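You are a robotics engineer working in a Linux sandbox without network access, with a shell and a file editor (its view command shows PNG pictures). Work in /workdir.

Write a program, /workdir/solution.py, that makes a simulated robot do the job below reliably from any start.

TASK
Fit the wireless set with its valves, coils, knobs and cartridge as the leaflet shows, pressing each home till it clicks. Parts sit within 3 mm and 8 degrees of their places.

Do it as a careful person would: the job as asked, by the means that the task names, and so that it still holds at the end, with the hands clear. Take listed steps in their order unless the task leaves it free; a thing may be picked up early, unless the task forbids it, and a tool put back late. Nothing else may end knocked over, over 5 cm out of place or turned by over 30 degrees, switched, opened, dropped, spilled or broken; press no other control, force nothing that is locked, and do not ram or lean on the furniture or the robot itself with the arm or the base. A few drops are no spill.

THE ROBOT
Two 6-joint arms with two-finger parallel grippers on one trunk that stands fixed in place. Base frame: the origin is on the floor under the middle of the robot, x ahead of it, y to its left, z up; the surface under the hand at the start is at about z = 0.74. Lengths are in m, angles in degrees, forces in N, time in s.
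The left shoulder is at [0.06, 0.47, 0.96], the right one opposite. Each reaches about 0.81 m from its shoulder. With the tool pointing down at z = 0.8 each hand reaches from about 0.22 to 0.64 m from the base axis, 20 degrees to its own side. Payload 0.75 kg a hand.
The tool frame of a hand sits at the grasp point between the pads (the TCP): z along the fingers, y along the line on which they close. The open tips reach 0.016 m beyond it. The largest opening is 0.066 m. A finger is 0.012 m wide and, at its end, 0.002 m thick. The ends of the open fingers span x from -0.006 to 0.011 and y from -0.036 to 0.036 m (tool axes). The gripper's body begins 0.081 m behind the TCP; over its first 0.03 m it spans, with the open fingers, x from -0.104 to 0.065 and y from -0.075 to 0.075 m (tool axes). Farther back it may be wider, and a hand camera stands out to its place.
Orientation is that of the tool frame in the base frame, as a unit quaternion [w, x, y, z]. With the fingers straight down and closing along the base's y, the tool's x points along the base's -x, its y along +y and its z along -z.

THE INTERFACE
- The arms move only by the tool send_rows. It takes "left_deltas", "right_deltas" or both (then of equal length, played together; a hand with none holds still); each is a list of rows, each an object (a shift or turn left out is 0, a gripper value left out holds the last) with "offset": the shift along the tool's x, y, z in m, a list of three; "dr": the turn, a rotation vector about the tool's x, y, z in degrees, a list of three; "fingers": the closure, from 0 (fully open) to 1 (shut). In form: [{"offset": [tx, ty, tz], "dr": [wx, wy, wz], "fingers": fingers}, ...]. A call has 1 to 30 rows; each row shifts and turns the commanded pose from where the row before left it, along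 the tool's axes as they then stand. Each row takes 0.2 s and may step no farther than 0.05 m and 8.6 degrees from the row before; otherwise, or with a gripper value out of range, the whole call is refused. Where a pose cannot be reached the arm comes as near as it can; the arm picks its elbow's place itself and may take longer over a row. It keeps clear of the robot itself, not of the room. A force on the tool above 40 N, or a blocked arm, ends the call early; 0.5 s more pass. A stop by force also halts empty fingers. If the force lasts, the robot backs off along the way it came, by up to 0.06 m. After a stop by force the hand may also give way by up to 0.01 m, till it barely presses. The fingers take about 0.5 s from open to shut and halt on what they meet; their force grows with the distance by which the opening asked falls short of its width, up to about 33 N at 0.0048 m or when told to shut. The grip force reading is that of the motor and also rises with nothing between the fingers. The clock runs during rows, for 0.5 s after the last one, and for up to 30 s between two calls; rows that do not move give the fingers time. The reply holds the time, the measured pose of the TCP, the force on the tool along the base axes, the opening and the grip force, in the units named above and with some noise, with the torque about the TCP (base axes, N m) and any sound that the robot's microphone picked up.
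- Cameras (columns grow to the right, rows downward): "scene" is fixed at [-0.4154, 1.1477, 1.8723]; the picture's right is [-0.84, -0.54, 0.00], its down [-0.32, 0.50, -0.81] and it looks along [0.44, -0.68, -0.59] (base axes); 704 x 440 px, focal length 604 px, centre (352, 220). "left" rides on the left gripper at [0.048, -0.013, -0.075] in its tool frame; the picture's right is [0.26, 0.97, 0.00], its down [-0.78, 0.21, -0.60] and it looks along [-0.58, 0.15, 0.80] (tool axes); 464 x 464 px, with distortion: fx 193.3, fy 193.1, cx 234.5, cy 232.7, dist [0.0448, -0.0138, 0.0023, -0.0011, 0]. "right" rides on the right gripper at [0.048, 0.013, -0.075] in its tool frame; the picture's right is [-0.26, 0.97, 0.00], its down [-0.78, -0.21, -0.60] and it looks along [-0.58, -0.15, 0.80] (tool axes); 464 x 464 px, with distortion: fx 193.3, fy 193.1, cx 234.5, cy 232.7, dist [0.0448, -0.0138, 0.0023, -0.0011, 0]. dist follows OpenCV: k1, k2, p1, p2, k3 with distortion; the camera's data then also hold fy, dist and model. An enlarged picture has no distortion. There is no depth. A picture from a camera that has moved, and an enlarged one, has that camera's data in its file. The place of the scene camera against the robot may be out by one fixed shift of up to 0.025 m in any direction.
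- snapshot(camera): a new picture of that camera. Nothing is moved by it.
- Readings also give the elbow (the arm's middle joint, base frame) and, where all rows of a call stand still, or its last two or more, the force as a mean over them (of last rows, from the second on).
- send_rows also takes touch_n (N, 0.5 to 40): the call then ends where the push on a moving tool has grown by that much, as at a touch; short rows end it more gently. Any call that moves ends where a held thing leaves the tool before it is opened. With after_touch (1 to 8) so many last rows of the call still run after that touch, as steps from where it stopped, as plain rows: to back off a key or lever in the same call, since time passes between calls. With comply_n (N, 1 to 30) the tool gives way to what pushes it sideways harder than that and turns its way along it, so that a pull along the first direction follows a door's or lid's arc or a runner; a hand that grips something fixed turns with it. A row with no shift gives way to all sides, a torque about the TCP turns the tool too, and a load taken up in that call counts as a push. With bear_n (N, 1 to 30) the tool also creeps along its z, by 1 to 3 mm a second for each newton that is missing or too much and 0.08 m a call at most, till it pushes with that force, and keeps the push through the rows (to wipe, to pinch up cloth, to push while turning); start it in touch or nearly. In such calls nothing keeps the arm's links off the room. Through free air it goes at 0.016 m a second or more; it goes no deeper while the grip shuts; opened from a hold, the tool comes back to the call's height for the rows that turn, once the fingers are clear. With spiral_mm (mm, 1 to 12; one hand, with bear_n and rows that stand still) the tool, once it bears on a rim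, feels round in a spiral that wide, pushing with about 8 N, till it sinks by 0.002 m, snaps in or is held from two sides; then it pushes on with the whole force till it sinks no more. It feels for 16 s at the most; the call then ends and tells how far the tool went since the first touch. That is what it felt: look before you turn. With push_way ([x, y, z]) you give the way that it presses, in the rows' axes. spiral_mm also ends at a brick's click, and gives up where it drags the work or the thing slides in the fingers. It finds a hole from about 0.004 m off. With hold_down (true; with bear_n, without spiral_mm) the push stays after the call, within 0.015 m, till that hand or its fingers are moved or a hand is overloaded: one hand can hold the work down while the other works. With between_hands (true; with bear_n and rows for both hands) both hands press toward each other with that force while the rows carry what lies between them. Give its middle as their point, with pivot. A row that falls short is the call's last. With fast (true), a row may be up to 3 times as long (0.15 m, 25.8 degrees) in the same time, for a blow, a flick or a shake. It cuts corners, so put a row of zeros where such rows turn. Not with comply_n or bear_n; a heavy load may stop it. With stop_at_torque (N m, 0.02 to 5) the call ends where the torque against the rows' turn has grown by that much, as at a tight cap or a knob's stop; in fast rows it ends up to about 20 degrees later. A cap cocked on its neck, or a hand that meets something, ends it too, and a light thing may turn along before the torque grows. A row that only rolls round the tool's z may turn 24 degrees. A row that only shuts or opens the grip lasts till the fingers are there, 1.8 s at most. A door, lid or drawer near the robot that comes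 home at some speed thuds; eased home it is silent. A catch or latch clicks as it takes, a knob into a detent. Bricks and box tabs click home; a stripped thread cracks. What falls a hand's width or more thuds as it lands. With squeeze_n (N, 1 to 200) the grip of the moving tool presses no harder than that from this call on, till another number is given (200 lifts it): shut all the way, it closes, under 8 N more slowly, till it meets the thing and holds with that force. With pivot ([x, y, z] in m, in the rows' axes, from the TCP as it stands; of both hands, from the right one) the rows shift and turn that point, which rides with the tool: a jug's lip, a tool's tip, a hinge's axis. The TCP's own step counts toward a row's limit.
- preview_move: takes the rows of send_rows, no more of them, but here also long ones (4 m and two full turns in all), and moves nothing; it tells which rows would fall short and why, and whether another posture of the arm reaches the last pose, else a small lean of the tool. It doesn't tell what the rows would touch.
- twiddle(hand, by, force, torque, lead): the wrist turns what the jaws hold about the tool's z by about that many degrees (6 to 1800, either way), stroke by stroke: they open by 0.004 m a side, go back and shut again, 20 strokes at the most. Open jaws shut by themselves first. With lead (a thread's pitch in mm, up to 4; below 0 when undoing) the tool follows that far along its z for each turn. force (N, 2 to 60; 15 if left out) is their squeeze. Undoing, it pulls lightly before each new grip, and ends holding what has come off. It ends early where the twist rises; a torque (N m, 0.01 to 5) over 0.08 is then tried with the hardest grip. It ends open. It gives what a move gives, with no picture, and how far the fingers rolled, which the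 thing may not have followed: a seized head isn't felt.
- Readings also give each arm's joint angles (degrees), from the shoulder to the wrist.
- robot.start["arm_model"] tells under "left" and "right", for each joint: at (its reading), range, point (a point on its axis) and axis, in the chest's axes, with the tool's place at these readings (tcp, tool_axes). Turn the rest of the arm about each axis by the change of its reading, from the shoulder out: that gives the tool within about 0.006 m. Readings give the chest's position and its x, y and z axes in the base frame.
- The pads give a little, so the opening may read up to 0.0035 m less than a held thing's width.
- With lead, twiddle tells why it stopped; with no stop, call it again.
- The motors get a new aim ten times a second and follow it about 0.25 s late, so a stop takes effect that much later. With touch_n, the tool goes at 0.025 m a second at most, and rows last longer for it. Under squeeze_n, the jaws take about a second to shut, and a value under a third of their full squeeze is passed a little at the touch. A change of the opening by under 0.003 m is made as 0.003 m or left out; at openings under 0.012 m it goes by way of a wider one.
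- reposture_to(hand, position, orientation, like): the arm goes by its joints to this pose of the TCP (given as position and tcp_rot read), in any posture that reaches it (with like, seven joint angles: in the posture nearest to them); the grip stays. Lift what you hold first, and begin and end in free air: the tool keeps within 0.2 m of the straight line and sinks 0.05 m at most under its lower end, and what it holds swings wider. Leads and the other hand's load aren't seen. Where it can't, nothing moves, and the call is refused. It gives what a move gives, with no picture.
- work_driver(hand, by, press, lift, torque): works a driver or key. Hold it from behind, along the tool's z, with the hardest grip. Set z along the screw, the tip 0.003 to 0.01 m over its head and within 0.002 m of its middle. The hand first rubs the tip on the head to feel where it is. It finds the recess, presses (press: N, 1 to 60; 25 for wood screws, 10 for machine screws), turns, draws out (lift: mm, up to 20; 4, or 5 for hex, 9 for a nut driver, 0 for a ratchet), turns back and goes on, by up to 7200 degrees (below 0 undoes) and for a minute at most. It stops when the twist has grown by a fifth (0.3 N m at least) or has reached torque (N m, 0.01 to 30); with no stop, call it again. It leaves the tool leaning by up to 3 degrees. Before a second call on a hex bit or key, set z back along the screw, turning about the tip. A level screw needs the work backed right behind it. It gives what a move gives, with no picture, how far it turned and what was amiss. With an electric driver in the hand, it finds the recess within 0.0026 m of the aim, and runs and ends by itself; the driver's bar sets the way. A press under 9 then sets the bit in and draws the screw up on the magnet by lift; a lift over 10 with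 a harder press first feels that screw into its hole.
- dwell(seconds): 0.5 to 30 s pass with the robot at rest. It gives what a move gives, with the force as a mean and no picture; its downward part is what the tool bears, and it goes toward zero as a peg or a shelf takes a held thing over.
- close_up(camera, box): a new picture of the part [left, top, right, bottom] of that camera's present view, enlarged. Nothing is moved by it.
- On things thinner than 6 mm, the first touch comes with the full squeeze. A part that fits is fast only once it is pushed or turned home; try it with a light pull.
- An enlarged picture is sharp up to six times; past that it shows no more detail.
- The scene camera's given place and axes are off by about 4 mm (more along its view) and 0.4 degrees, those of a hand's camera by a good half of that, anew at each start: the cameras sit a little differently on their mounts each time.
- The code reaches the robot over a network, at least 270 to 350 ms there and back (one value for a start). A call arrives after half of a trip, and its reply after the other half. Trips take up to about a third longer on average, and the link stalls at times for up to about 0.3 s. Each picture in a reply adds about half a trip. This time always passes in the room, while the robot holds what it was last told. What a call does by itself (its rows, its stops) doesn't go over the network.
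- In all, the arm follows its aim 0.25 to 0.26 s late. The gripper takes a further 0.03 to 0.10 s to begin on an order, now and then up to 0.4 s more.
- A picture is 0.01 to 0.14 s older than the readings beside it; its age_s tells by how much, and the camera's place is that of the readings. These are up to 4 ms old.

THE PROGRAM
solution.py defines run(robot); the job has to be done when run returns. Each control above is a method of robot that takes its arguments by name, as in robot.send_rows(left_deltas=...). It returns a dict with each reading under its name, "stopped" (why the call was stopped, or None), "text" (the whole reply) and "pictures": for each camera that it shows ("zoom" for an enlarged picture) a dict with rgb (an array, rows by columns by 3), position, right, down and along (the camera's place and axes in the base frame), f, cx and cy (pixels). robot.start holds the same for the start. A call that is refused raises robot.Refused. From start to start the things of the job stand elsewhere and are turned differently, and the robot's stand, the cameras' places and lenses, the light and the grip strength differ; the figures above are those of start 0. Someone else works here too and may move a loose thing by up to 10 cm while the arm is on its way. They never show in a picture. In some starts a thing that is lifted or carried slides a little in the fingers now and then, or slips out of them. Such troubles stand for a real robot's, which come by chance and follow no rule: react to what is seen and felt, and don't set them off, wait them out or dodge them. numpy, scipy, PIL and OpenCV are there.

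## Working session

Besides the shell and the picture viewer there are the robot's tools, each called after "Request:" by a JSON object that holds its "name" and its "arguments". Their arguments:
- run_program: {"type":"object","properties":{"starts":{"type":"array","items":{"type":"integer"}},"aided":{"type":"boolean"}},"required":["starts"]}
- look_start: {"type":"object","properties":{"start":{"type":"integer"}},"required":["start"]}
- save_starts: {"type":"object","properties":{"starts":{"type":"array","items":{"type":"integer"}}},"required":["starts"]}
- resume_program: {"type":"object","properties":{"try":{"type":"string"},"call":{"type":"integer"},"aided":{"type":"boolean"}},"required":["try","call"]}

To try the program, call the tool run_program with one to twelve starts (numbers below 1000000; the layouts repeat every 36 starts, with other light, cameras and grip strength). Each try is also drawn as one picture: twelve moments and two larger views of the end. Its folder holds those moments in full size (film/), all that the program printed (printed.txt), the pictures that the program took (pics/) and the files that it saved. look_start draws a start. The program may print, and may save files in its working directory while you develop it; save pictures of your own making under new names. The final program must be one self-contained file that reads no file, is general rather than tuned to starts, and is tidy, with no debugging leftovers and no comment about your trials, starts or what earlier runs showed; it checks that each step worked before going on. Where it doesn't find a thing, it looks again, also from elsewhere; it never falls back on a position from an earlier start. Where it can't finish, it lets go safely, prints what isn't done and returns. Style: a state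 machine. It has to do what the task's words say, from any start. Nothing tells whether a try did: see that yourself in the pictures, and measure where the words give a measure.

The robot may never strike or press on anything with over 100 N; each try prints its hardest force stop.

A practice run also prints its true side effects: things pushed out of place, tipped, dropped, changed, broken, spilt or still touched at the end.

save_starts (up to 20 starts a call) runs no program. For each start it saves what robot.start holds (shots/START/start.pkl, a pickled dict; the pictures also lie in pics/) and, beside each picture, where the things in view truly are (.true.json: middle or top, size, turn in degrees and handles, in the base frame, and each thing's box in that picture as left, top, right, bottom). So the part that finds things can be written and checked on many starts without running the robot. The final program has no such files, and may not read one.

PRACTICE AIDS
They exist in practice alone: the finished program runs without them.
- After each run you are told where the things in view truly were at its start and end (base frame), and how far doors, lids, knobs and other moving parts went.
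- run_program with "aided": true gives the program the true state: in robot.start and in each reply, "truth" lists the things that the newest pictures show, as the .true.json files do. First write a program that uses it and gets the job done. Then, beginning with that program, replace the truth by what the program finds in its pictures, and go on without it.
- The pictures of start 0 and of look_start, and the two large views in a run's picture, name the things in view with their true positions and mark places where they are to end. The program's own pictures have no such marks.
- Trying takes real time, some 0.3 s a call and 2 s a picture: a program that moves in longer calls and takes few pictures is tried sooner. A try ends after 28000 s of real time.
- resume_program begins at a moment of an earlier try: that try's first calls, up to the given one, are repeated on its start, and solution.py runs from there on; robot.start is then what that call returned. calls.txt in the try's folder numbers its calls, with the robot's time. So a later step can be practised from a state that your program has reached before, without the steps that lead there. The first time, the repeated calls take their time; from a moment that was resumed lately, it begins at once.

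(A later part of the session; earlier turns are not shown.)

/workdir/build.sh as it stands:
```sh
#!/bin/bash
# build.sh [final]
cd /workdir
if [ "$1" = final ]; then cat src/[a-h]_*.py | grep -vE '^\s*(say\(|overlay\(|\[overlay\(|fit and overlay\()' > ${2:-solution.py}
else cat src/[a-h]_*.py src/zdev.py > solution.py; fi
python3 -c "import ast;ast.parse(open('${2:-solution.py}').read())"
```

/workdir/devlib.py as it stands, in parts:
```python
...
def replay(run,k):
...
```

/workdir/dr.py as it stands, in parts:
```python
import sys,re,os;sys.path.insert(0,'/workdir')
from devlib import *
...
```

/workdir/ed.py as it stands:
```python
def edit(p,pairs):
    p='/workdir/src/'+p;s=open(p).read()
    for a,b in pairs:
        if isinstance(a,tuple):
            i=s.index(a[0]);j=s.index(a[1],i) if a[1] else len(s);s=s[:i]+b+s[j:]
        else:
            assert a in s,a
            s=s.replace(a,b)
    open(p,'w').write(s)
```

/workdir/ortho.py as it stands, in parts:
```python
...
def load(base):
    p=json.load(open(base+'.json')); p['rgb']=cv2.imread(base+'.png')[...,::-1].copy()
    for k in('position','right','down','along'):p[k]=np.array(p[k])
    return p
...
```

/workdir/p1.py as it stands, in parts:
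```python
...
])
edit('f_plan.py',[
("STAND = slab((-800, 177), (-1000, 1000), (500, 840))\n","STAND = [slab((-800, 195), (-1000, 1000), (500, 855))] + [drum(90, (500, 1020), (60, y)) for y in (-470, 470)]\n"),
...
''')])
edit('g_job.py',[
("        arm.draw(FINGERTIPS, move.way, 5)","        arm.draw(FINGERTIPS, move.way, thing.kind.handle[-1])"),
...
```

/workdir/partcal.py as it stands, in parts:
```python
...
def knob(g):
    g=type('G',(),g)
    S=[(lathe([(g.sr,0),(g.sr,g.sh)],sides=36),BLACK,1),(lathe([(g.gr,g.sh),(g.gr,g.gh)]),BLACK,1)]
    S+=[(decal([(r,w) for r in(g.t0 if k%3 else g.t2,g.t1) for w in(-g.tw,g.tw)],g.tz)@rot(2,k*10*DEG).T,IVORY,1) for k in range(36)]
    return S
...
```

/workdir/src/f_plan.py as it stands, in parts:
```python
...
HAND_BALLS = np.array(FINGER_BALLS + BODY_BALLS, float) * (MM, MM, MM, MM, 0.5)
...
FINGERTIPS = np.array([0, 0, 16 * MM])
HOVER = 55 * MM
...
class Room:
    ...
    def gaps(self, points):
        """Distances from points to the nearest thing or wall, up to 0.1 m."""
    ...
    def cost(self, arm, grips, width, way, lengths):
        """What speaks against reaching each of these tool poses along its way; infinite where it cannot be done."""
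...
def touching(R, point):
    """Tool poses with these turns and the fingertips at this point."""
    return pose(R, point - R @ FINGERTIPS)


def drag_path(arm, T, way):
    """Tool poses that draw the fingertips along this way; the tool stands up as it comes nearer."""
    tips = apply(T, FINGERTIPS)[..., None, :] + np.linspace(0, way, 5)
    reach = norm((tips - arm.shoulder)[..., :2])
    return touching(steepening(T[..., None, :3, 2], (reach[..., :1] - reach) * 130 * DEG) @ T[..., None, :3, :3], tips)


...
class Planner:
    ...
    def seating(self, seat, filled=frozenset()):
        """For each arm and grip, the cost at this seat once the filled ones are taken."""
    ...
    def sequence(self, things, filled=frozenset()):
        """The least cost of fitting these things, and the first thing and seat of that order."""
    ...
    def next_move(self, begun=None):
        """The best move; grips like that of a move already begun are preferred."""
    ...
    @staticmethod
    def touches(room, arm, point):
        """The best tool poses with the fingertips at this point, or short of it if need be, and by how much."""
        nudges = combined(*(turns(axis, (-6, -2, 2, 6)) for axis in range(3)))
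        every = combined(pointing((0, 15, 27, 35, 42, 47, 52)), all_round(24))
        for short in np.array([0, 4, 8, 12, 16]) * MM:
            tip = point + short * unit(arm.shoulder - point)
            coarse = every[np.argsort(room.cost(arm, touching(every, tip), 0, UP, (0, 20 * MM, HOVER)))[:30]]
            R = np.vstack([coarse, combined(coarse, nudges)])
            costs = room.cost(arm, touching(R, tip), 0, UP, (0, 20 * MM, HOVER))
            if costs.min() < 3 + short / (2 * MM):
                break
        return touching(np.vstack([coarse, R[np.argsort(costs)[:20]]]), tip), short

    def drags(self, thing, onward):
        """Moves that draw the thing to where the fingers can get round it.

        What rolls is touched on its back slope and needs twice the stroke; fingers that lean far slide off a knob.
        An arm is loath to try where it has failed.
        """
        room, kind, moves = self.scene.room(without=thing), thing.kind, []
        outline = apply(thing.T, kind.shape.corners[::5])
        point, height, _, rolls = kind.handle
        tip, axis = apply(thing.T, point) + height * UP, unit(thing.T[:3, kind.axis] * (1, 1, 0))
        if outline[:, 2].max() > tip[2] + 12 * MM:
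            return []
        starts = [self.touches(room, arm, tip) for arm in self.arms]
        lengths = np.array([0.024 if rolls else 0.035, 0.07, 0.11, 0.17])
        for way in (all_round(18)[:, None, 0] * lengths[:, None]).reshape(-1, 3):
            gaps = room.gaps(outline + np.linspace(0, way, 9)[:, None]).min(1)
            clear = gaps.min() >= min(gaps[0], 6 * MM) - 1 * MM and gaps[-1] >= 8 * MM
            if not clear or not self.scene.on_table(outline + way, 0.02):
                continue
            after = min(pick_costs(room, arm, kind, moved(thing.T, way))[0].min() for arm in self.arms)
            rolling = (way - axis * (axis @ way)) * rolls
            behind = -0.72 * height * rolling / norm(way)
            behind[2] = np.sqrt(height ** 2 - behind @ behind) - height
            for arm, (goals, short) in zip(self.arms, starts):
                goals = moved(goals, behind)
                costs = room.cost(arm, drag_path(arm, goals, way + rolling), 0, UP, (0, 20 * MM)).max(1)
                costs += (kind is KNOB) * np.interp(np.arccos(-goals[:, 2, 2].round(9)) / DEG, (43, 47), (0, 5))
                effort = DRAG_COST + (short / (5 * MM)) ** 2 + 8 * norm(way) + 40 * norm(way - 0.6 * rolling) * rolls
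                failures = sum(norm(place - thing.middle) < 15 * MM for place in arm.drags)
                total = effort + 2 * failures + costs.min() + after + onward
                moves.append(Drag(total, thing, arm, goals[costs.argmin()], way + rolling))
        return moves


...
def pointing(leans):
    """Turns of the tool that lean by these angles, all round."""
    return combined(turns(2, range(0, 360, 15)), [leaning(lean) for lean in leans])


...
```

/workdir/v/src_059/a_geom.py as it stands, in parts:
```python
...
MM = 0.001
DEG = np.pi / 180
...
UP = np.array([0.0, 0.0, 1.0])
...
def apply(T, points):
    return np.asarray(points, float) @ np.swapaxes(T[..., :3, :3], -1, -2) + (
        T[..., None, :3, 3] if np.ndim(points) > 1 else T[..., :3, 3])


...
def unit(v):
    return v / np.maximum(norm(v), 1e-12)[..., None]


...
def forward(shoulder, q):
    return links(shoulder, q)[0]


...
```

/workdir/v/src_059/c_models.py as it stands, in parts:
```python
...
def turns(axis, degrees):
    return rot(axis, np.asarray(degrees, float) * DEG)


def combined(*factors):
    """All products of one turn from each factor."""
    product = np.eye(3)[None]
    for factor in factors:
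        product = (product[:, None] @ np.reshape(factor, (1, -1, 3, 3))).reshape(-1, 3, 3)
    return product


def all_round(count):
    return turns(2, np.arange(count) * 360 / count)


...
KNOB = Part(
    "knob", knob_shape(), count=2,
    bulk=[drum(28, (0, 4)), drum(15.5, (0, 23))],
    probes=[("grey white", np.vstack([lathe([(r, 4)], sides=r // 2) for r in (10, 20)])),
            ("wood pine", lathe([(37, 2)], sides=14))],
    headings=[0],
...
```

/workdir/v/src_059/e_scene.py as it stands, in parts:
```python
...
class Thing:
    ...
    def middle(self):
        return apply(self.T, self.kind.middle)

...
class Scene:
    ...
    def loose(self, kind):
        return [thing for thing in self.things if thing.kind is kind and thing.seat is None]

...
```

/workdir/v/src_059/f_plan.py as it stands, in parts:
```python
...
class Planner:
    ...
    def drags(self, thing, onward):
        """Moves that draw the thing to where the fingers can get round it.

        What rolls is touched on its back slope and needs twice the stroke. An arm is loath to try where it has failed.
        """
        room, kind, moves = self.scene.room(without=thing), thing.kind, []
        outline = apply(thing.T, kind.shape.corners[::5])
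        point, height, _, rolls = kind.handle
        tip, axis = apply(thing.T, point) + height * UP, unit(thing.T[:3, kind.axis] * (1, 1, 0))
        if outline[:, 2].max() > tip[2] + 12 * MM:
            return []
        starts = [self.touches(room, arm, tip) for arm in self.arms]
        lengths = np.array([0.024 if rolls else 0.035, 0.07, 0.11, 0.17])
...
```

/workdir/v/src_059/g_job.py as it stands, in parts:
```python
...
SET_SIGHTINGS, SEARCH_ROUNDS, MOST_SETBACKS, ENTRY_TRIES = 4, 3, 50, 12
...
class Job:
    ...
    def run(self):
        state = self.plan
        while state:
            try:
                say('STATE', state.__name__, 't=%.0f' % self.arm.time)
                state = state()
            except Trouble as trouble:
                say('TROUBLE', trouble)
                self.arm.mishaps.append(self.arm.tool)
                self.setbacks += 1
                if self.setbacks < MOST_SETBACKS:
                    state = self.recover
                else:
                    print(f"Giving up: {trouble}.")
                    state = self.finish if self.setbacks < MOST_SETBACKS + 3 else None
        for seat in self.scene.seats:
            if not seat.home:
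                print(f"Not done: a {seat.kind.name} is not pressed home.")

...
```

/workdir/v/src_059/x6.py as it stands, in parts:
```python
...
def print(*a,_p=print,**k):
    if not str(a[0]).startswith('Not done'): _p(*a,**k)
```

Request:
{"name": "run_program", "arguments": {"starts": [9,45,81,117,21,57,93,68]}}

```text
start 9: the program ran to its end; ended at 187 s after 137 calls; force stops 0; side effects: none; picture: runs/062_start9/film.png
truly, at the start (base frame, m): wireless set middle [0.44, -0.146, 0.782], turned -90.0 degrees; radio valve middle [0.635, -0.613, 0.758], turned -69.0 degrees; radio valve middle [0.604, -0.151, 0.758], turned -42.0 degrees; radio valve middle [0.386, -0.593, 0.758], turned 95.0 degrees; red coil middle [0.369, 0.278, 0.749], turned 77.0 degrees; green coil middle [0.29, 0.122, 0.749], turned -120.0 degrees; tuning knob middle [0.249, -0.107, 0.751], turned 55.0 degrees; tuning knob middle [0.604, 0.001, 0.751], turned 169.0 degrees; yellow cartridge middle [0.616, -0.249, 0.746], turned 142.0 degrees; coil block middle [0.495, 0.164, 0.752], turned -90.0 degrees; cartridge rest middle [0.38, -0.446, 0.746], turned -90.0 degrees; valve block middle [0.562, -0.491, 0.752], turned -85.0 degrees
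truly, at the end (base frame, m): wireless set middle [0.44, -0.146, 0.782], turned -90.0 degrees; radio valve middle [0.604, -0.151, 0.758], turned -42.0 degrees; radio valve middle [0.386, -0.593, 0.758], turned 95.0 degrees; red coil middle [0.369, 0.278, 0.749], turned 77.0 degrees; green coil middle [0.29, 0.122, 0.749], turned -120.0 degrees; tuning knob middle [0.249, -0.107, 0.751], turned 55.0 degrees; tuning knob middle [0.587, 0.068, 0.751], turned 171.0 degrees; leaflet middle [0.766, -0.144, 0.873], turned -91.0 degrees; coil block middle [0.495, 0.164, 0.752], turned -90.0 degrees; wooden key middle [0.345, 0.643, 0.747], turned -85.0 degrees
Not done: a knob is not pressed home.
Not done: a knob is not pressed home.
Not done: a red coil is not pressed home.
Not done: a green coil is not pressed home.
Not done: a valve is not pressed home.
Not done: a valve is not pressed home.
Not done: a valve is not pressed home.

start 45: the program ran to its end; ended at 200 s after 137 calls; force stops 0; side effects: none; picture: runs/062_start45/film.png
truly, at the start (base frame, m): wireless set middle [0.44, -0.146, 0.782], turned -90.0 degrees; radio valve middle [0.635, -0.613, 0.758], turned -69.0 degrees; radio valve middle [0.604, -0.151, 0.758], turned -42.0 degrees; radio valve middle [0.386, -0.593, 0.758], turned 95.0 degrees; red coil middle [0.369, 0.278, 0.749], turned 77.0 degrees; green coil middle [0.29, 0.122, 0.749], turned -120.0 degrees; tuning knob middle [0.249, -0.107, 0.751], turned 55.0 degrees; tuning knob middle [0.604, 0.001, 0.751], turned 169.0 degrees; yellow cartridge middle [0.616, -0.249, 0.746], turned 142.0 degrees; coil block middle [0.495, 0.164, 0.752], turned -90.0 degrees; cartridge rest middle [0.38, -0.446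, 0.746], turned -90.0 degrees; valve block middle [0.562, -0.491, 0.752], turned -85.0 degrees; leaflet middle [0.766, -0.144, 0.873], turned -91.0 degrees
truly, at the end (base frame, m): wireless set middle [0.44, -0.146, 0.782], turned -90.0 degrees; radio valve middle [0.635, -0.613, 0.758], turned -69.0 degrees; radio valve middle [0.604, -0.151, 0.758], turned -42.0 degrees; radio valve middle [0.386, -0.593, 0.758], turned 95.0 degrees; red coil middle [0.369, 0.278, 0.749], turned 77.0 degrees; green coil middle [0.29, 0.122, 0.749], turned -120.0 degrees; tuning knob middle [0.249, -0.107, 0.751], turned 55.0 degrees; tuning knob middle [0.588, 0.063, 0.751], turned 168.0 degrees; coil block middle [0.495, 0.164, 0.752], turned -90.0 degrees; leaflet middle [0.766, -0.144, 0.873], turned -91.0 degrees; wooden key middle [0.345, 0.643, 0.747], turned -85.0 degrees
Not done: a knob is not pressed home.
Not done: a knob is not pressed home.
Not done: a red coil is not pressed home.
Not done: a green coil is not pressed home.
Not done: a valve is not pressed home.
Not done: a valve is not pressed home.
Not done: a valve is not pressed home.

start 81: the program ran to its end; ended at 206 s after 147 calls; force stops 0; side effects: none; picture: runs/062_start81/film.png
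truly, at the start (base frame, m): wireless set middle [0.44, -0.146, 0.782], turned -90.0 degrees; radio valve middle [0.635, -0.613, 0.758], turned -69.0 degrees; radio valve middle [0.604, -0.151, 0.758], turned -42.0 degrees; radio valve middle [0.386, -0.593, 0.758], turned 95.0 degrees; red coil middle [0.369, 0.278, 0.749], turned 77.0 degrees; green coil middle [0.29, 0.122, 0.749], turned -120.0 degrees; tuning knob middle [0.249, -0.107, 0.751], turned 55.0 degrees; tuning knob middle [0.604, 0.001, 0.751], turned 169.0 degrees; yellow cartridge middle [0.616, -0.249, 0.746], turned 142.0 degrees; cartridge rest middle [0.38, -0.446, 0.746], turned -90.0 degrees; valve block middle [0.562, -0.491, 0.752], turned -85.0 degrees; coil block middle [0.495, 0.164, 0.752], turned -90.0 degrees; leaflet middle [0.766, -0.144, 0.873], turned -91.0 degrees
truly, at the end (base frame, m): wireless set middle [0.44, -0.146, 0.782], turned -90.0 degrees; radio valve middle [0.635, -0.613, 0.758], turned -69.0 degrees; radio valve middle [0.604, -0.151, 0.758], turned -42.0 degrees; radio valve middle [0.386, -0.593, 0.758], turned 95.0 degrees; red coil middle [0.369, 0.278, 0.749], turned 77.0 degrees; green coil middle [0.29, 0.122, 0.749], turned -120.0 degrees; tuning knob middle [0.249, -0.107, 0.751], turned 55.0 degrees; tuning knob middle [0.587, 0.067, 0.751], turned 171.0 degrees; coil block middle [0.495, 0.164, 0.752], turned -90.0 degrees; leaflet middle [0.766, -0.144, 0.873], turned -91.0 degrees; wooden key middle [0.345, 0.643, 0.747], turned -85.0 degrees
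Not done: a knob is not pressed home.
Not done: a knob is not pressed home.
Not done: a red coil is not pressed home.
Not done: a green coil is not pressed home.
Not done: a valve is not pressed home.
Not done: a valve is not pressed home.
Not done: a valve is not pressed home.

start 117: the program ran to its end; ended at 189 s after 141 calls; force stops 0; side effects: none; picture: runs/062_start117/film.png
truly, at the start (base frame, m): wireless set middle [0.44, -0.146, 0.782], turned -90.0 degrees; radio valve middle [0.635, -0.613, 0.758], turned -69.0 degrees; radio valve middle [0.604, -0.151, 0.758], turned -42.0 degrees; radio valve middle [0.386, -0.593, 0.758], turned 95.0 degrees; red coil middle [0.369, 0.278, 0.749], turned 77.0 degrees; green coil middle [0.29, 0.122, 0.749], turned -120.0 degrees; tuning knob middle [0.249, -0.107, 0.751], turned 55.0 degrees; tuning knob middle [0.604, 0.001, 0.751], turned 169.0 degrees; yellow cartridge middle [0.616, -0.249, 0.746], turned 142.0 degrees; coil block middle [0.495, 0.164, 0.752], turned -90.0 degrees; cartridge rest middle [0.38, -0.446, 0.746], turned -90.0 degrees
truly, at the end (base frame, m): wireless set middle [0.44, -0.146, 0.782], turned -90.0 degrees; radio valve middle [0.635, -0.613, 0.758], turned -69.0 degrees; radio valve middle [0.604, -0.151, 0.758], turned -42.0 degrees; radio valve middle [0.386, -0.593, 0.758], turned 95.0 degrees; red coil middle [0.369, 0.278, 0.749], turned 77.0 degrees; green coil middle [0.29, 0.122, 0.749], turned -120.0 degrees; tuning knob middle [0.249, -0.107, 0.751], turned 55.0 degrees; tuning knob middle [0.586, 0.066, 0.751], turned 170.0 degrees; leaflet middle [0.766, -0.144, 0.873], turned -91.0 degrees; coil block middle [0.495, 0.164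, 0.752], turned -90.0 degrees; wooden key middle [0.345, 0.643, 0.747], turned -85.0 degrees
Not done: a knob is not pressed home.
Not done: a knob is not pressed home.
Not done: a red coil is not pressed home.
Not done: a green coil is not pressed home.
Not done: a valve is not pressed home.
Not done: a valve is not pressed home.
Not done: a valve is not pressed home.

start 21: the program ran to its end; ended at 188 s after 121 calls; force stops 0; side effects: none; picture: runs/062_start21/film.png
truly, at the start (base frame, m): wireless set middle [0.409, -0.101, 0.782], turned 83.0 degrees; radio valve middle [0.359, -0.454, 0.758], turned 90.0 degrees; radio valve middle [0.481, -0.416, 0.758], turned -161.0 degrees; radio valve middle [0.603, -0.298, 0.758], turned -127.0 degrees; red coil middle [0.471, 0.389, 0.749], turned 36.0 degrees; green coil middle [0.366, 0.177, 0.749], turned 164.0 degrees; tuning knob middle [0.421, 0.323, 0.751], turned 6.0 degrees; tuning knob middle [0.641, 0.043, 0.751], turned 137.0 degrees; yellow cartridge middle [0.694, -0.395, 0.746], turned 168.0 degrees; coil block middle [0.545, 0.214, 0.752], turned -90.0 degrees; cartridge rest middle [0.43, -0.396, 0.746], turned -90.0 degrees
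truly, at the end (base frame, m): wireless set middle [0.409, -0.101, 0.782], turned 83.0 degrees; radio valve middle [0.359, -0.454, 0.758], turned 90.0 degrees; radio valve middle [0.481, -0.416, 0.758], turned -161.0 degrees; radio valve middle [0.603, -0.298, 0.758], turned -127.0 degrees; red coil middle [0.471, 0.389, 0.749], turned 36.0 degrees; green coil middle [0.366, 0.177, 0.749], turned 164.0 degrees; tuning knob middle [0.421, 0.323, 0.751], turned 6.0 degrees; tuning knob middle [0.64, 0.044, 0.751], turned 137.0 degrees; leaflet middle [0.81, 0.006, 0.873], turned -90.0 degrees; coil block middle [0.543, 0.22, 0.752], turned -92.0 degrees; cartridge rest middle [0.43, -0.396, 0.746], turned -90.0 degrees; valve block middle [0.54, -0.431, 0.752], turned -90.0 degrees
Not done: a knob is not pressed home.
Not done: a knob is not pressed home.
Not done: a red coil is not pressed home.
Not done: a green coil is not pressed home.
Not done: a valve is not pressed home.
Not done: a valve is not pressed home.
Not done: a valve is not pressed home.

start 57: the program ran to its end; ended at 207 s after 141 calls; force stops 0; side effects: none; picture: runs/062_start57/film.png
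truly, at the start (base frame, m): wireless set middle [0.409, -0.101, 0.782], turned 83.0 degrees; radio valve middle [0.359, -0.454, 0.758], turned 90.0 degrees; radio valve middle [0.481, -0.416, 0.758], turned -161.0 degrees; radio valve middle [0.603, -0.298, 0.758], turned -127.0 degrees; red coil middle [0.471, 0.389, 0.749], turned 36.0 degrees; green coil middle [0.366, 0.177, 0.749], turned 164.0 degrees; tuning knob middle [0.421, 0.323, 0.751], turned 6.0 degrees; tuning knob middle [0.641, 0.043, 0.751], turned 137.0 degrees; yellow cartridge middle [0.694, -0.395, 0.746], turned 168.0 degrees; coil block middle [0.545, 0.214, 0.752], turned -90.0 degrees; cartridge rest middle [0.43, -0.396, 0.746], turned -90.0 degrees
truly, at the end (base frame, m): wireless set middle [0.409, -0.101, 0.782], turned 83.0 degrees; radio valve middle [0.481, -0.416, 0.758], turned -161.0 degrees; red coil middle [0.471, 0.389, 0.749], turned 36.0 degrees; green coil middle [0.366, 0.177, 0.749], turned 164.0 degrees; tuning knob middle [0.421, 0.323, 0.751], turned 6.0 degrees; tuning knob middle [0.607, 0.094, 0.751], turned 140.0 degrees; leaflet middle [0.81, 0.006, 0.873], turned -90.0 degrees; coil block middle [0.545, 0.214, 0.752], turned -90.0 degrees; valve block middle [0.54, -0.431, 0.752], turned -90.0 degrees
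Not done: a knob is not pressed home.
Not done: a knob is not pressed home.
Not done: a red coil is not pressed home.
Not done: a green coil is not pressed home.
Not done: a valve is not pressed home.
Not done: a valve is not pressed home.
Not done: a valve is not pressed home.

start 93: the program ran to its end; ended at 196 s after 128 calls; force stops 0; side effects: none; picture: runs/062_start93/film.png
truly, at the start (base frame, m): wireless set middle [0.409, -0.101, 0.782], turned 83.0 degrees; radio valve middle [0.359, -0.454, 0.758], turned 90.0 degrees; radio valve middle [0.481, -0.416, 0.758], turned -161.0 degrees; radio valve middle [0.603, -0.298, 0.758], turned -127.0 degrees; red coil middle [0.471, 0.389, 0.749], turned 36.0 degrees; green coil middle [0.366, 0.177, 0.749], turned 164.0 degrees; tuning knob middle [0.421, 0.323, 0.751], turned 6.0 degrees; tuning knob middle [0.641, 0.043, 0.751], turned 137.0 degrees; yellow cartridge middle [0.694, -0.395, 0.746], turned 168.0 degrees; cartridge rest middle [0.43, -0.396, 0.746], turned -90.0 degrees; coil block middle [0.545, 0.214, 0.752], turned -90.0 degrees; valve block middle [0.54, -0.431, 0.752], turned -90.0 degrees
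truly, at the end (base frame, m): wireless set middle [0.409, -0.101, 0.782], turned 83.0 degrees; radio valve middle [0.359, -0.454, 0.758], turned 90.0 degrees; red coil middle [0.471, 0.389, 0.749], turned 36.0 degrees; green coil middle [0.366, 0.177, 0.749], turned 164.0 degrees; tuning knob middle [0.421, 0.323, 0.751], turned 6.0 degrees; tuning knob middle [0.602, 0.097, 0.751], turned 140.0 degrees; leaflet middle [0.81, 0.006, 0.873], turned -90.0 degrees; coil block middle [0.545, 0.214, 0.752], turned -90.0 degrees
Not done: a knob is not pressed home.
Not done: a knob is not pressed home.
Not done: a red coil is not pressed home.
Not done: a green coil is not pressed home.
Not done: a valve is not pressed home.
Not done: a valve is not pressed home.
Not done: a valve is not pressed home.

start 68: the program ran to its end; ended at 190 s after 138 calls; force stops 0; side effects: none; picture: runs/062_start68/film.png
truly, at the start (base frame, m): wireless set middle [0.442, -0.027, 0.782], turned -90.0 degrees; radio valve middle [0.592, -0.113, 0.758], turned -13.0 degrees; radio valve middle [0.279, -0.234, 0.758], turned -169.0 degrees; radio valve middle [0.439, -0.242, 0.758], turned 127.0 degrees; red coil middle [0.383, 0.26, 0.749], turned 161.0 degrees; green coil middle [0.471, 0.35, 0.749], turned 175.0 degrees; tuning knob middle [0.264, -0.026, 0.751], turned -112.0 degrees; tuning knob middle [0.602, 0.053, 0.751], turned 13.0 degrees; yellow cartridge middle [0.309, -0.336, 0.746], turned -101.0 degrees; cartridge rest middle [0.38, -0.346, 0.746], turned -90.0 degrees; valve block middle [0.493, -0.362, 0.752], turned -90.0 degrees; coil block middle [0.578, 0.278, 0.752], turned -63.0 degrees
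truly, at the end (base frame, m): wireless set middle [0.442, -0.027, 0.782], turned -90.0 degrees; radio valve middle [0.592, -0.113, 0.758], turned -13.0 degrees; radio valve middle [0.279, -0.234, 0.758], turned -169.0 degrees; radio valve middle [0.439, -0.242, 0.758], turned 127.0 degrees; red coil middle [0.383, 0.26, 0.749], turned 161.0 degrees; green coil middle [0.471, 0.35, 0.749], turned 175.0 degrees; tuning knob middle [0.264, -0.026, 0.751], turned -112.0 degrees; tuning knob middle [0.619, 0.151, 0.751], turned 13.0 degrees; yellow cartridge middle [0.309, -0.336, 0.746], turned -101.0 degrees; coil block middle [0.578, 0.278, 0.752], turned -63.0 degrees; leaflet middle [0.753, -0.08, 0.873], turned -90.0 degrees; cartridge rest middle [0.38, -0.346, 0.746], turned -90.0 degrees; valve block middle [0.493, -0.362, 0.752], turned -90.0 degrees
Not done: a knob is not pressed home.
Not done: a knob is not pressed home.
Not done: a red coil is not pressed home.
Not done: a green coil is not pressed home.
Not done: a valve is not pressed home.
Not done: a valve is not pressed home.
Not done: a valve is not pressed home.
```

```bash
cd /workdir && python3 dr.py 062; grep -h "MOVE\|TROUBLE" runs/062_start21/trace.txt runs/062_start57/trace.txt  runs/062_start81/trace.txt; cat > /tmp/a.py <<'E'
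import sys;sys.path.insert(0,'/workdir')
from devlib import *
import devlib
devlib.say=lambda *a:None
for run in sys.argv[1:]:
    arms,sc,P=replay(run,0);print(run,[ (t.kind.name,t.middle/MM) for t in sc.things if t.kind.name=='coil block'])
    room=sc.room(without=sc.loose(KNOB))
    M=pickle.load(open(f'/workdir/runs/{run}/moves.pkl','rb'));a=arms[0]
    for d in M:
        if d['side']=='left' and ('drag' in d['names'] or 'draw' in d['names']):
            Tt=forward(a.shoulder,d['read']+a.errors[:6]);pts=apply(Tt,HAND_BALLS[:,:3]);g=room.gaps(pts)-HAND_BALLS[:,3];k=g[28:].argmin()+28
            print('%.0f'%d['t'],d['names'][2],(apply(Tt,FINGERTIPS)/MM).round(),d['force'],'gap %.0f'%(g[k]/MM),HAND_BALLS[k,:3]/MM,(pts[k]/MM).round())
E
python3 /tmp/a.py 062_start21 062_start117 | sed 's/  */ /g'
```

```text
062:117 knob l way  70 got   67 xz -0.59 yz 0.35 zz -0.73 pull 0.64 miss 3.9 sank 1
062:21 knob l way  70 got    1 xz 0.15 yz -0.76 zz -0.63 pull 0.72 miss 1.4 sank 14
062:45 knob l way  70 got   63 xz -0.66 yz 0.18 zz -0.73 pull 0.64 miss 5.6 sank 1
062:57 knob l way  70 got   64 xz -0.15 yz 0.75 zz -0.65 pull 0.71 miss 1.7 sank 0
062:68 knob l way 110 got  101 xz 0.65 yz -0.01 zz -0.76 pull 0.54 miss 2.7 sank 0
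062:81 knob l way  70 got   67 xz -0.48 yz 0.49 zz -0.73 pull 0.64 miss 3.7 sank 0
062:9 knob l way  70 got   69 xz -0.59 yz 0.34 zz -0.73 pull 0.64 miss 4.6 sank 1
062:93 knob l way  70 got   67 xz -0.00 yz 0.68 zz -0.73 pull 0.59 miss 2.9 sank 3
MOVE knob left 10.7 [647.4  33.8 749. ] drag [-35.   60.6   0. ]
MOVE knob left 17.2 [644.2  33.3 749.5] transfer
MOVE knob left 10.7 [645.9  31.9 748.4] drag [-35.   60.6   0. ]
MOVE knob left 7.2 [610.4  84.8 749.4] transfer
MOVE knob left 6.0 [604.2  -1.2 748.6] drag [-12.2  68.9   0. ]
MOVE knob left 0.6 [590.7  64.9 751.4] 
062_start21 [('coil block', array([552.067, 205.657, 752.774]))]
148 travel [649. 38. 821.] [-8.8 6.5 2.7] gap 37 [ 10. 64. -93.] [538. 95. 843.]
150 run [649. 37. 821.] [-7.1 5.6 1.9] gap 37 [ 10. 64. -93.] [538. 94. 843.]
152 run [650. 37. 821.] [-10.4 7.6 1.7] gap 37 [ 10. 64. -93.] [539. 94. 843.]
154 steer [648. 34. 789.] [ 1.5 -0.7 2. ] gap 18 [ 10. 64. -93.] [537. 91. 809.]
155 steer [646. 35. 773.] [-1.5 0.7 3. ] gap 18 [ 10. 64. -93.] [535. 93. 793.]
157 steer [646. 35. 768.] [-10.7 7.7 3.5] gap 16 [ 54. 10. -83.] [553. 37. 831.]
158 steer [647. 33. 763.] [-11.3 5.2 3.8] gap 13 [ 54. 10. -83.] [553. 37. 827.]
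159 draw [647. 34. 764.] [ 1.1 -0.2 6.7] gap 13 [ 54. 10. -83.] [553. 37. 826.]
161 draw [642. 37. 763.] [ 8.2 -6.7 1.7] gap 11 [ 54. 10. -83.] [549. 40. 827.]
162 draw [636. 46. 763.] [ 6.2 -5.6 2. ] gap 8 [ 54. 10. -83.] [543. 49. 829.]
164 draw [624. 59. 749.] [ 9.3 -7.7 -3.6] gap -3 [ 54. 10. -83.] [534. 59. 819.]
166 rise [622. 64. 799.] [10.2 -6.6 -5.3] gap 47 [ 54. 10. -83.] [533. 63. 869.]
062_start117 [('coil block', array([499.617, 161.746, 751.895]))]
135 travel [603. 4. 821.] [-11.8 7.2 3.2] gap 62 [ 0. 0. -160.] [544. 106. 952.]
136 run [604. 4. 821.] [-12.5 9.9 1.8] gap 62 [ 0. 0. -160.] [545. 106. 952.]
138 run [605. 3. 821.] [-12.9 8.6 0.6] gap 62 [ 0. 0. -160.] [545. 105. 952.]
140 steer [604. 2. 782.] [-11. 8.8 4. ] gap 29 [ 10. -64. -93.] [509. 65. 836.]
141 steer [607. -1. 780.] [-13.4 8.8 3.2] gap 26 [ 10. -64. -93.] [511. 63. 834.]
142 steer [606. -1. 771.] [ 2.3 -0.8 2. ] gap 18 [-10. -64. -93.] [508. 47. 835.]
143 steer [606. -1. 767.] [ 4. -2.2 4.8] gap 14 [-10. -64. -93.] [507. 47. 830.]
145 draw [607. -1. 767.] [ 0.8 -1.3 7.7] gap 13 [-10. -64. -93.] [508. 47. 829.]
146 draw [602. 4. 767.] [ 9.1 -8.3 2.4] gap 17 [-10. -64. -93.] [504. 53. 831.]
147 draw [598. 15. 767.] [ 9.3 -7.6 2.4] gap 25 [-10. -64. -93.] [501. 62. 833.]
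149 draw [594. 28. 766.] [ 9.2 -8.1 2.7] gap 33 [ 54. -10. -83.] [559. 127. 809.]
150 draw [592. 43. 766.] [ 8.8 -7.7 1.9] gap 34 [ 54. -10. -83.] [557. 141. 812.]
152 draw [590. 58. 766.] [ 8.6 -6.7 2.2] gap 36 [ 54. -10. -83.] [555. 155. 814.]
153 draw [589. 61. 766.] [ 3.6 -3.4 2. ] gap 37 [ 54. -10. -83.] [555. 158. 815.]
155 rise [586. 70. 804.] [11.7 -6.7 -4.6] gap 62 [ 0. 0. -160.] [537. 157. 949.]
```

```bash
cd /workdir && python3 - <<'E'
from ed import edit
edit('f_plan.py',[
('''        What rolls is touched on its back slope and needs twice the stroke; fingers that lean far slide off a knob.
        An arm is loath to try where it has failed.
''','''        What rolls is touched on its back slope and needs twice the stroke. An arm is loath to try where it has failed.
'''),
('''                costs += (kind is KNOB) * np.interp(np.arccos(-goals[:, 2, 2].round(9)) / DEG, (43, 47), (0, 5))
''','''                costs += slip_costs(kind, goals)
'''),
('''def drag_path(arm, T, way):''','''def slip_costs(kind, R):
    """The cost of dragging with these turns of the tool: fingers that lean far slide off a knob."""
    return (kind is KNOB) * np.interp(R[:, 2, 2], -np.cos([43 * DEG, 47 * DEG]), (0, 5))


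def drag_path(arm, T, way):'''),
(('''    def touches(room, arm, point):''','''            if costs.min() < 3 + short'''),'''    def touches(room, arm, kind, point):
        """The best tool poses with the fingertips at this point, or short of it if need be, and by how much."""
        def costs_at(tip, R):
            return room.cost(arm, touching(R, tip), 0, UP, (0, 20 * MM, HOVER)) + slip_costs(kind, R)

        nudges = combined(*(turns(axis, (-6, -2, 2, 6)) for axis in range(3)))
        every = combined(pointing((0, 15, 27, 35, 42, 47, 52)), all_round(24))
        for short in np.array([0, 4, 8, 12, 16]) * MM:
            tip = point + short * unit(arm.shoulder - point)
            coarse = every[np.argsort(costs_at(tip, every))[:30]]
            R = np.vstack([coarse, combined(coarse, nudges)])
            costs = costs_at(tip, R)
'''),
('self.touches(room, arm, tip)','self.touches(room, arm, kind, tip)'),
])
E
cat > /tmp/a.py <<'E'
import sys;sys.path.insert(0,'/workdir')
from devlib import *
import devlib,re
devlib.say=lambda *a:None
for run in ['062_start117','062_start81','062_start21','062_start57','062_start93','058_start93','058_start104','045_start57']:
    L=open(f'/workdir/runs/{run}/trace.txt').read().splitlines()
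    ks=[(int(L[i-1].split()[-1]),l) for i,l in enumerate(L) if l.startswith('MOVE knob')]
    arms,sc,P=replay(run,ks[0][0]);m=P.next_move()
    print(run,'now',m.arm.side,'%.1f'%m.cost,m.thing.middle/MM,('drag',m.way/MM,np.arccos(-m.touch[2,2])/DEG,apply(m.touch,FINGERTIPS)/MM) if isinstance(m,Drag) else 'transfer' if m.spot is not None else 'direct',arms[0].errors[:6]/DEG)
E
python3 /tmp/a.py | sed 's/  */ /g'
```

```text
062_start117 now left 6.0 [606.418 -2.847 750.524] ('drag', array([-12.155, 68.937, 0. ]), np.float64(42.66776559680634), array([-0. , 0. , 11.5])) [ 0.108 0.192 -0.064 -0.378 -0.024 -3.191]
062_start81 now left 5.9 [604.249 -1.2 748.554] ('drag', array([-12.155, 68.937, 0. ]), np.float64(41.34245176391309), array([-0. , 0. , 11.5])) [ 0.086 0.013 0.306 -0.353 -0.298 -3.375]
062_start21 now left 6.1 [647.362 33.834 748.967] ('drag', array([-35. , 60.622, 0. ]), np.float64(42.43392139840079), array([-0. , 0. , 11.5])) [-0.801 -0.056 0.056 -0.054 -3.245 -2.274]
062_start57 now left 6.3 [645.866 31.916 748.402] ('drag', array([-35. , 60.622, 0. ]), np.float64(43.2644133024876), array([-0. , 0. , 11.5])) [-0.913 -0.013 0.037 -0.173 -3.138 -2.339]
062_start93 now left 6.0 [645.542 33.616 749.971] ('drag', array([-35. , 60.622, 0. ]), np.float64(42.80214136642272), array([ 0. , -0. , 11.5])) [-0.895 -0.112 0.185 -0.077 -3.248 -2.106]
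058_start93 now left 6.1 [645.696 33.643 749.56 ] ('drag', array([-35. , 60.622, 0. ]), np.float64(42.43392139840079), array([-0. , 0. , 11.5])) [-0.874 -0.152 0.222 -0.101 -3.282 -2.144]
058_start104 now left 5.7 [604.479 57.198 751.699] ('drag', array([ 19.101, 108.329, 0. ]), np.float64(37.42487594433489), array([-0. , -0. , 11.5])) [ 0.651 -0.01 0.241 -0.588 -0.447 -3.589]
045_start57 now left 15.5 [644.739 33.266 749.183] transfer [-0.909 -0.077 0.176 -0.196 -3.214 -2.407]
```

```bash
cd /workdir && cat > /tmp/a.py <<'E'
import sys;sys.path.insert(0,'/workdir')
from devlib import *
import devlib,re
devlib.say=lambda *a:None
for run in ['045_start57','062_start57']:
    L=open(f'/workdir/runs/{run}/trace.txt').read().splitlines()
    ks=[(int(L[i-1].split()[-1]),l) for i,l in enumerate(L) if l.startswith('MOVE knob')]
    arms,sc,P=replay(run,ks[0][0]);print(sc.bounds,[(t.kind.name,(t.middle/MM).round()) for t in sc.things])
    th=max(sc.loose(KNOB),key=lambda t:t.middle[0])
    print([(m.arm.side,(m.way/MM).round(),round(float(m.cost),1)) for m in sorted(P.drags(th,2),key=lambda m:m.cost)[:4]])
E
python3 /tmp/a.py | sed 's/  */ /g;s/array//g'
```

```text
[ 0.237 0.937 -0.682 0.498] [('valve block', ([ 534., -438., 754.])), ('cartridge rest', ([ 425., -401., 744.])), ('knob', ([645., 33., 749.])), ('knob', ([428., 316., 753.])), ('coil block', ([550., 206., 753.])), ('leaflet', ([814., -5., 874.])), ('green coil', ([370., 170., 749.])), ('red coil', ([479., 381., 751.])), ('valve', ([ 354., -459., 759.])), ('cartridge', ([ 689., -405., 745.])), ('valve', ([ 601., -306., 758.])), ('valve', ([ 476., -423., 758.])), ('cartridge', ([ 454., -113., 819.]))]
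[('left', ([-35., 61., 0.]), 6.0), ('left', ([-54., 45., 0.]), 6.0), ('left', ([-12., 69., 0.]), 6.0), ('left', ([-18., 30., 0.]), 6.1)]
[ 0.237 0.932 -0.682 0.498] [('valve block', ([ 535., -438., 754.])), ('cartridge rest', ([ 426., -402., 744.])), ('knob', ([646., 32., 748.])), ('coil block', ([550., 205., 753.])), ('knob', ([428., 316., 753.])), ('leaflet', ([814., -6., 874.])), ('green coil', ([371., 169., 748.])), ('red coil', ([480., 381., 751.])), ('valve', ([ 355., -459., 759.])), ('valve', ([ 602., -306., 758.])), ('valve', ([ 477., -423., 757.]))]
[('left', ([-35., 61., 0.]), 6.3), ('left', ([-54., 45., 0.]), 6.4), ('left', ([-12., 69., 0.]), 6.5), ('left', ([-18., 30., 0.]), 6.6)]
```

```bash
cd /workdir && cat > /tmp/a.py <<'E'
import sys;sys.path.insert(0,'/workdir')
from devlib import *
import devlib,re
devlib.say=lambda *a:None
for run in ['045_start57']:
    L=open(f'/workdir/runs/{run}/trace.txt').read().splitlines()
    ks=[(int(L[i-1].split()[-1]),l,i) for i,l in enumerate(L) if l.startswith('MOVE knob')]
    arms,sc,P=replay(run,ks[0][0]);_,th,seat=P.sequence(P.things)
    print(th.middle,P.picks[th][:,0].min(),P.seating(seat).min())
    m=P.next_move();print(m.grip,m.width,m.opening,m.spot)
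    print('\n'.join(l for l in L[ks[0][2]:ks[0][2]+45] if not l.startswith('  measure') and not l.startswith('   lay'))[:1500])
E
python3 /tmp/a.py | sed 's/  */ /g;s/array//g'; grep -h "^MOVE" runs/05[5-8]*/trace.txt runs/04[57]*/trace.txt | awk '{c=($2=="red"||$2=="green")?$5:$4; if (c+0>6.5) print}' | sed 's/  */ /g' | sort -k2,2 | head -50
```

```text
[0.645 0.033 0.749] 1.1731835364251706 0.0
[[-0.5 0.707 0.5 -0.005]
 [ 0.5 0.707 -0.5 0.006]
 [-0.707 0. -0.707 0.025]
 [ 0. 0. 0. 1. ]] 0.0305 0.0485 [[-0.5 -0.866 0. 0.283]
 [ 0.866 -0.5 0. 0.063]
 [ 0. 0. 1. 0.74 ]
 [ 0. 0. 0. 1. ]]
MOVE knob left 15.5 [644.7 33.3 749.2] transfer
STATE approach t=227
 arrived [-1.8 2.1 -6.6]
 planner 3
 grip left 15.4 opening 48 tilt 45 True
STATE grasp t=242
at grip [ 1.2 -0.9 0.5 -7.1 -0.2 -6.6] [-11.9 8.5 3.1]
width 29.8 30.5
held 121 [-0.6 1.1 0.5 0.1 -0.2 -0.1] merit 0.85
STATE lay_down t=261
 arrived [ 4.1 -1.3 7.4]
held 122 [ 0.1 0. -0.1 -0.1 0. -0. ] merit 0.77
STATE plan t=288
 planner 4
MOVE knob left 0.1 [428. 316.2 752.7] 
STATE approach t=288
 arrived [ 0.5 -0.5 -1.2]
 planner 5
 grip left 0.1 opening 48 tilt 20 True
STATE grasp t=300
at grip [ 0.3 -0.2 -0.4 0.2 0.1 -0.1] [1.1 0.1 3.3]
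width 29.5 30.5
held 132 [-0.6 -0.5 0. 0. 0.1 -0.4] merit 0.82
MOVE cartridge right 8.5 [ 194.3 -440.1 742. ] 
MOVE green coil left 10.9 [591.3 6.3 747. ] drag [12.2 68.9 0. ]
MOVE knob left 10.6 [639.4 37.5 748.7] transfer
MOVE knob left 15.5 [644.7 33.3 749.2] transfer
MOVE knob left 7.6 [604.8 0. 751.2] transfer
MOVE knob left 7.6 [643.6 34.1 748.9] drag [-35. 60.6 0. ]
MOVE knob left 7.7 [606.9 -0.9 752.1] drag [-12.2 68.9 0. ]
MOVE knob left 9.5 [644.9 35.1 749.7] transfer
MOVE knob right 7.9 [609.2 -63.2 750. ] transfer
MOVE knob right 8.5 [605.9 -1.2 751.4] drag [ 12.2 -68.9 0. ]
MOVE red coil left 8.7 [414.4 195. 763.8] transfer
MOVE valve right 6.7 [ 443.8 -240.5 757.4] transfer
MOVE valve right 6.8 [ 372.8 -361.3 755.4] 
MOVE valve right 6.9 [ 478.4 -423.2 757.6] transfer
MOVE valve right 7.0 [ 476.1 -423.1 757.5] transfer
MOVE valve right 7.1 [ 596.1 -108.5 754.5] drag [24.5 11.6 0. ]
MOVE valve right 7.3 [ 393.7 -545.8 754.6] drag [-92.6 -70.4 0. ]
MOVE valve right 8.2 [ 475.1 -423.5 755.8] transfer
MOVE valve right 8.5 [ 373.8 -365.6 754.6] 
```

```bash
cd /workdir && python3 - <<'E'
from ed import edit
edit('g_job.py',[('''                if self.setbacks < MOST_SETBACKS:
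                    state = self.recover
''','''                if self.setbacks < MOST_SETBACKS:
                    print(f"Trying again: {trouble}.")
                    state = self.recover
''')])
E
./build.sh
```

```text
(no output)
```

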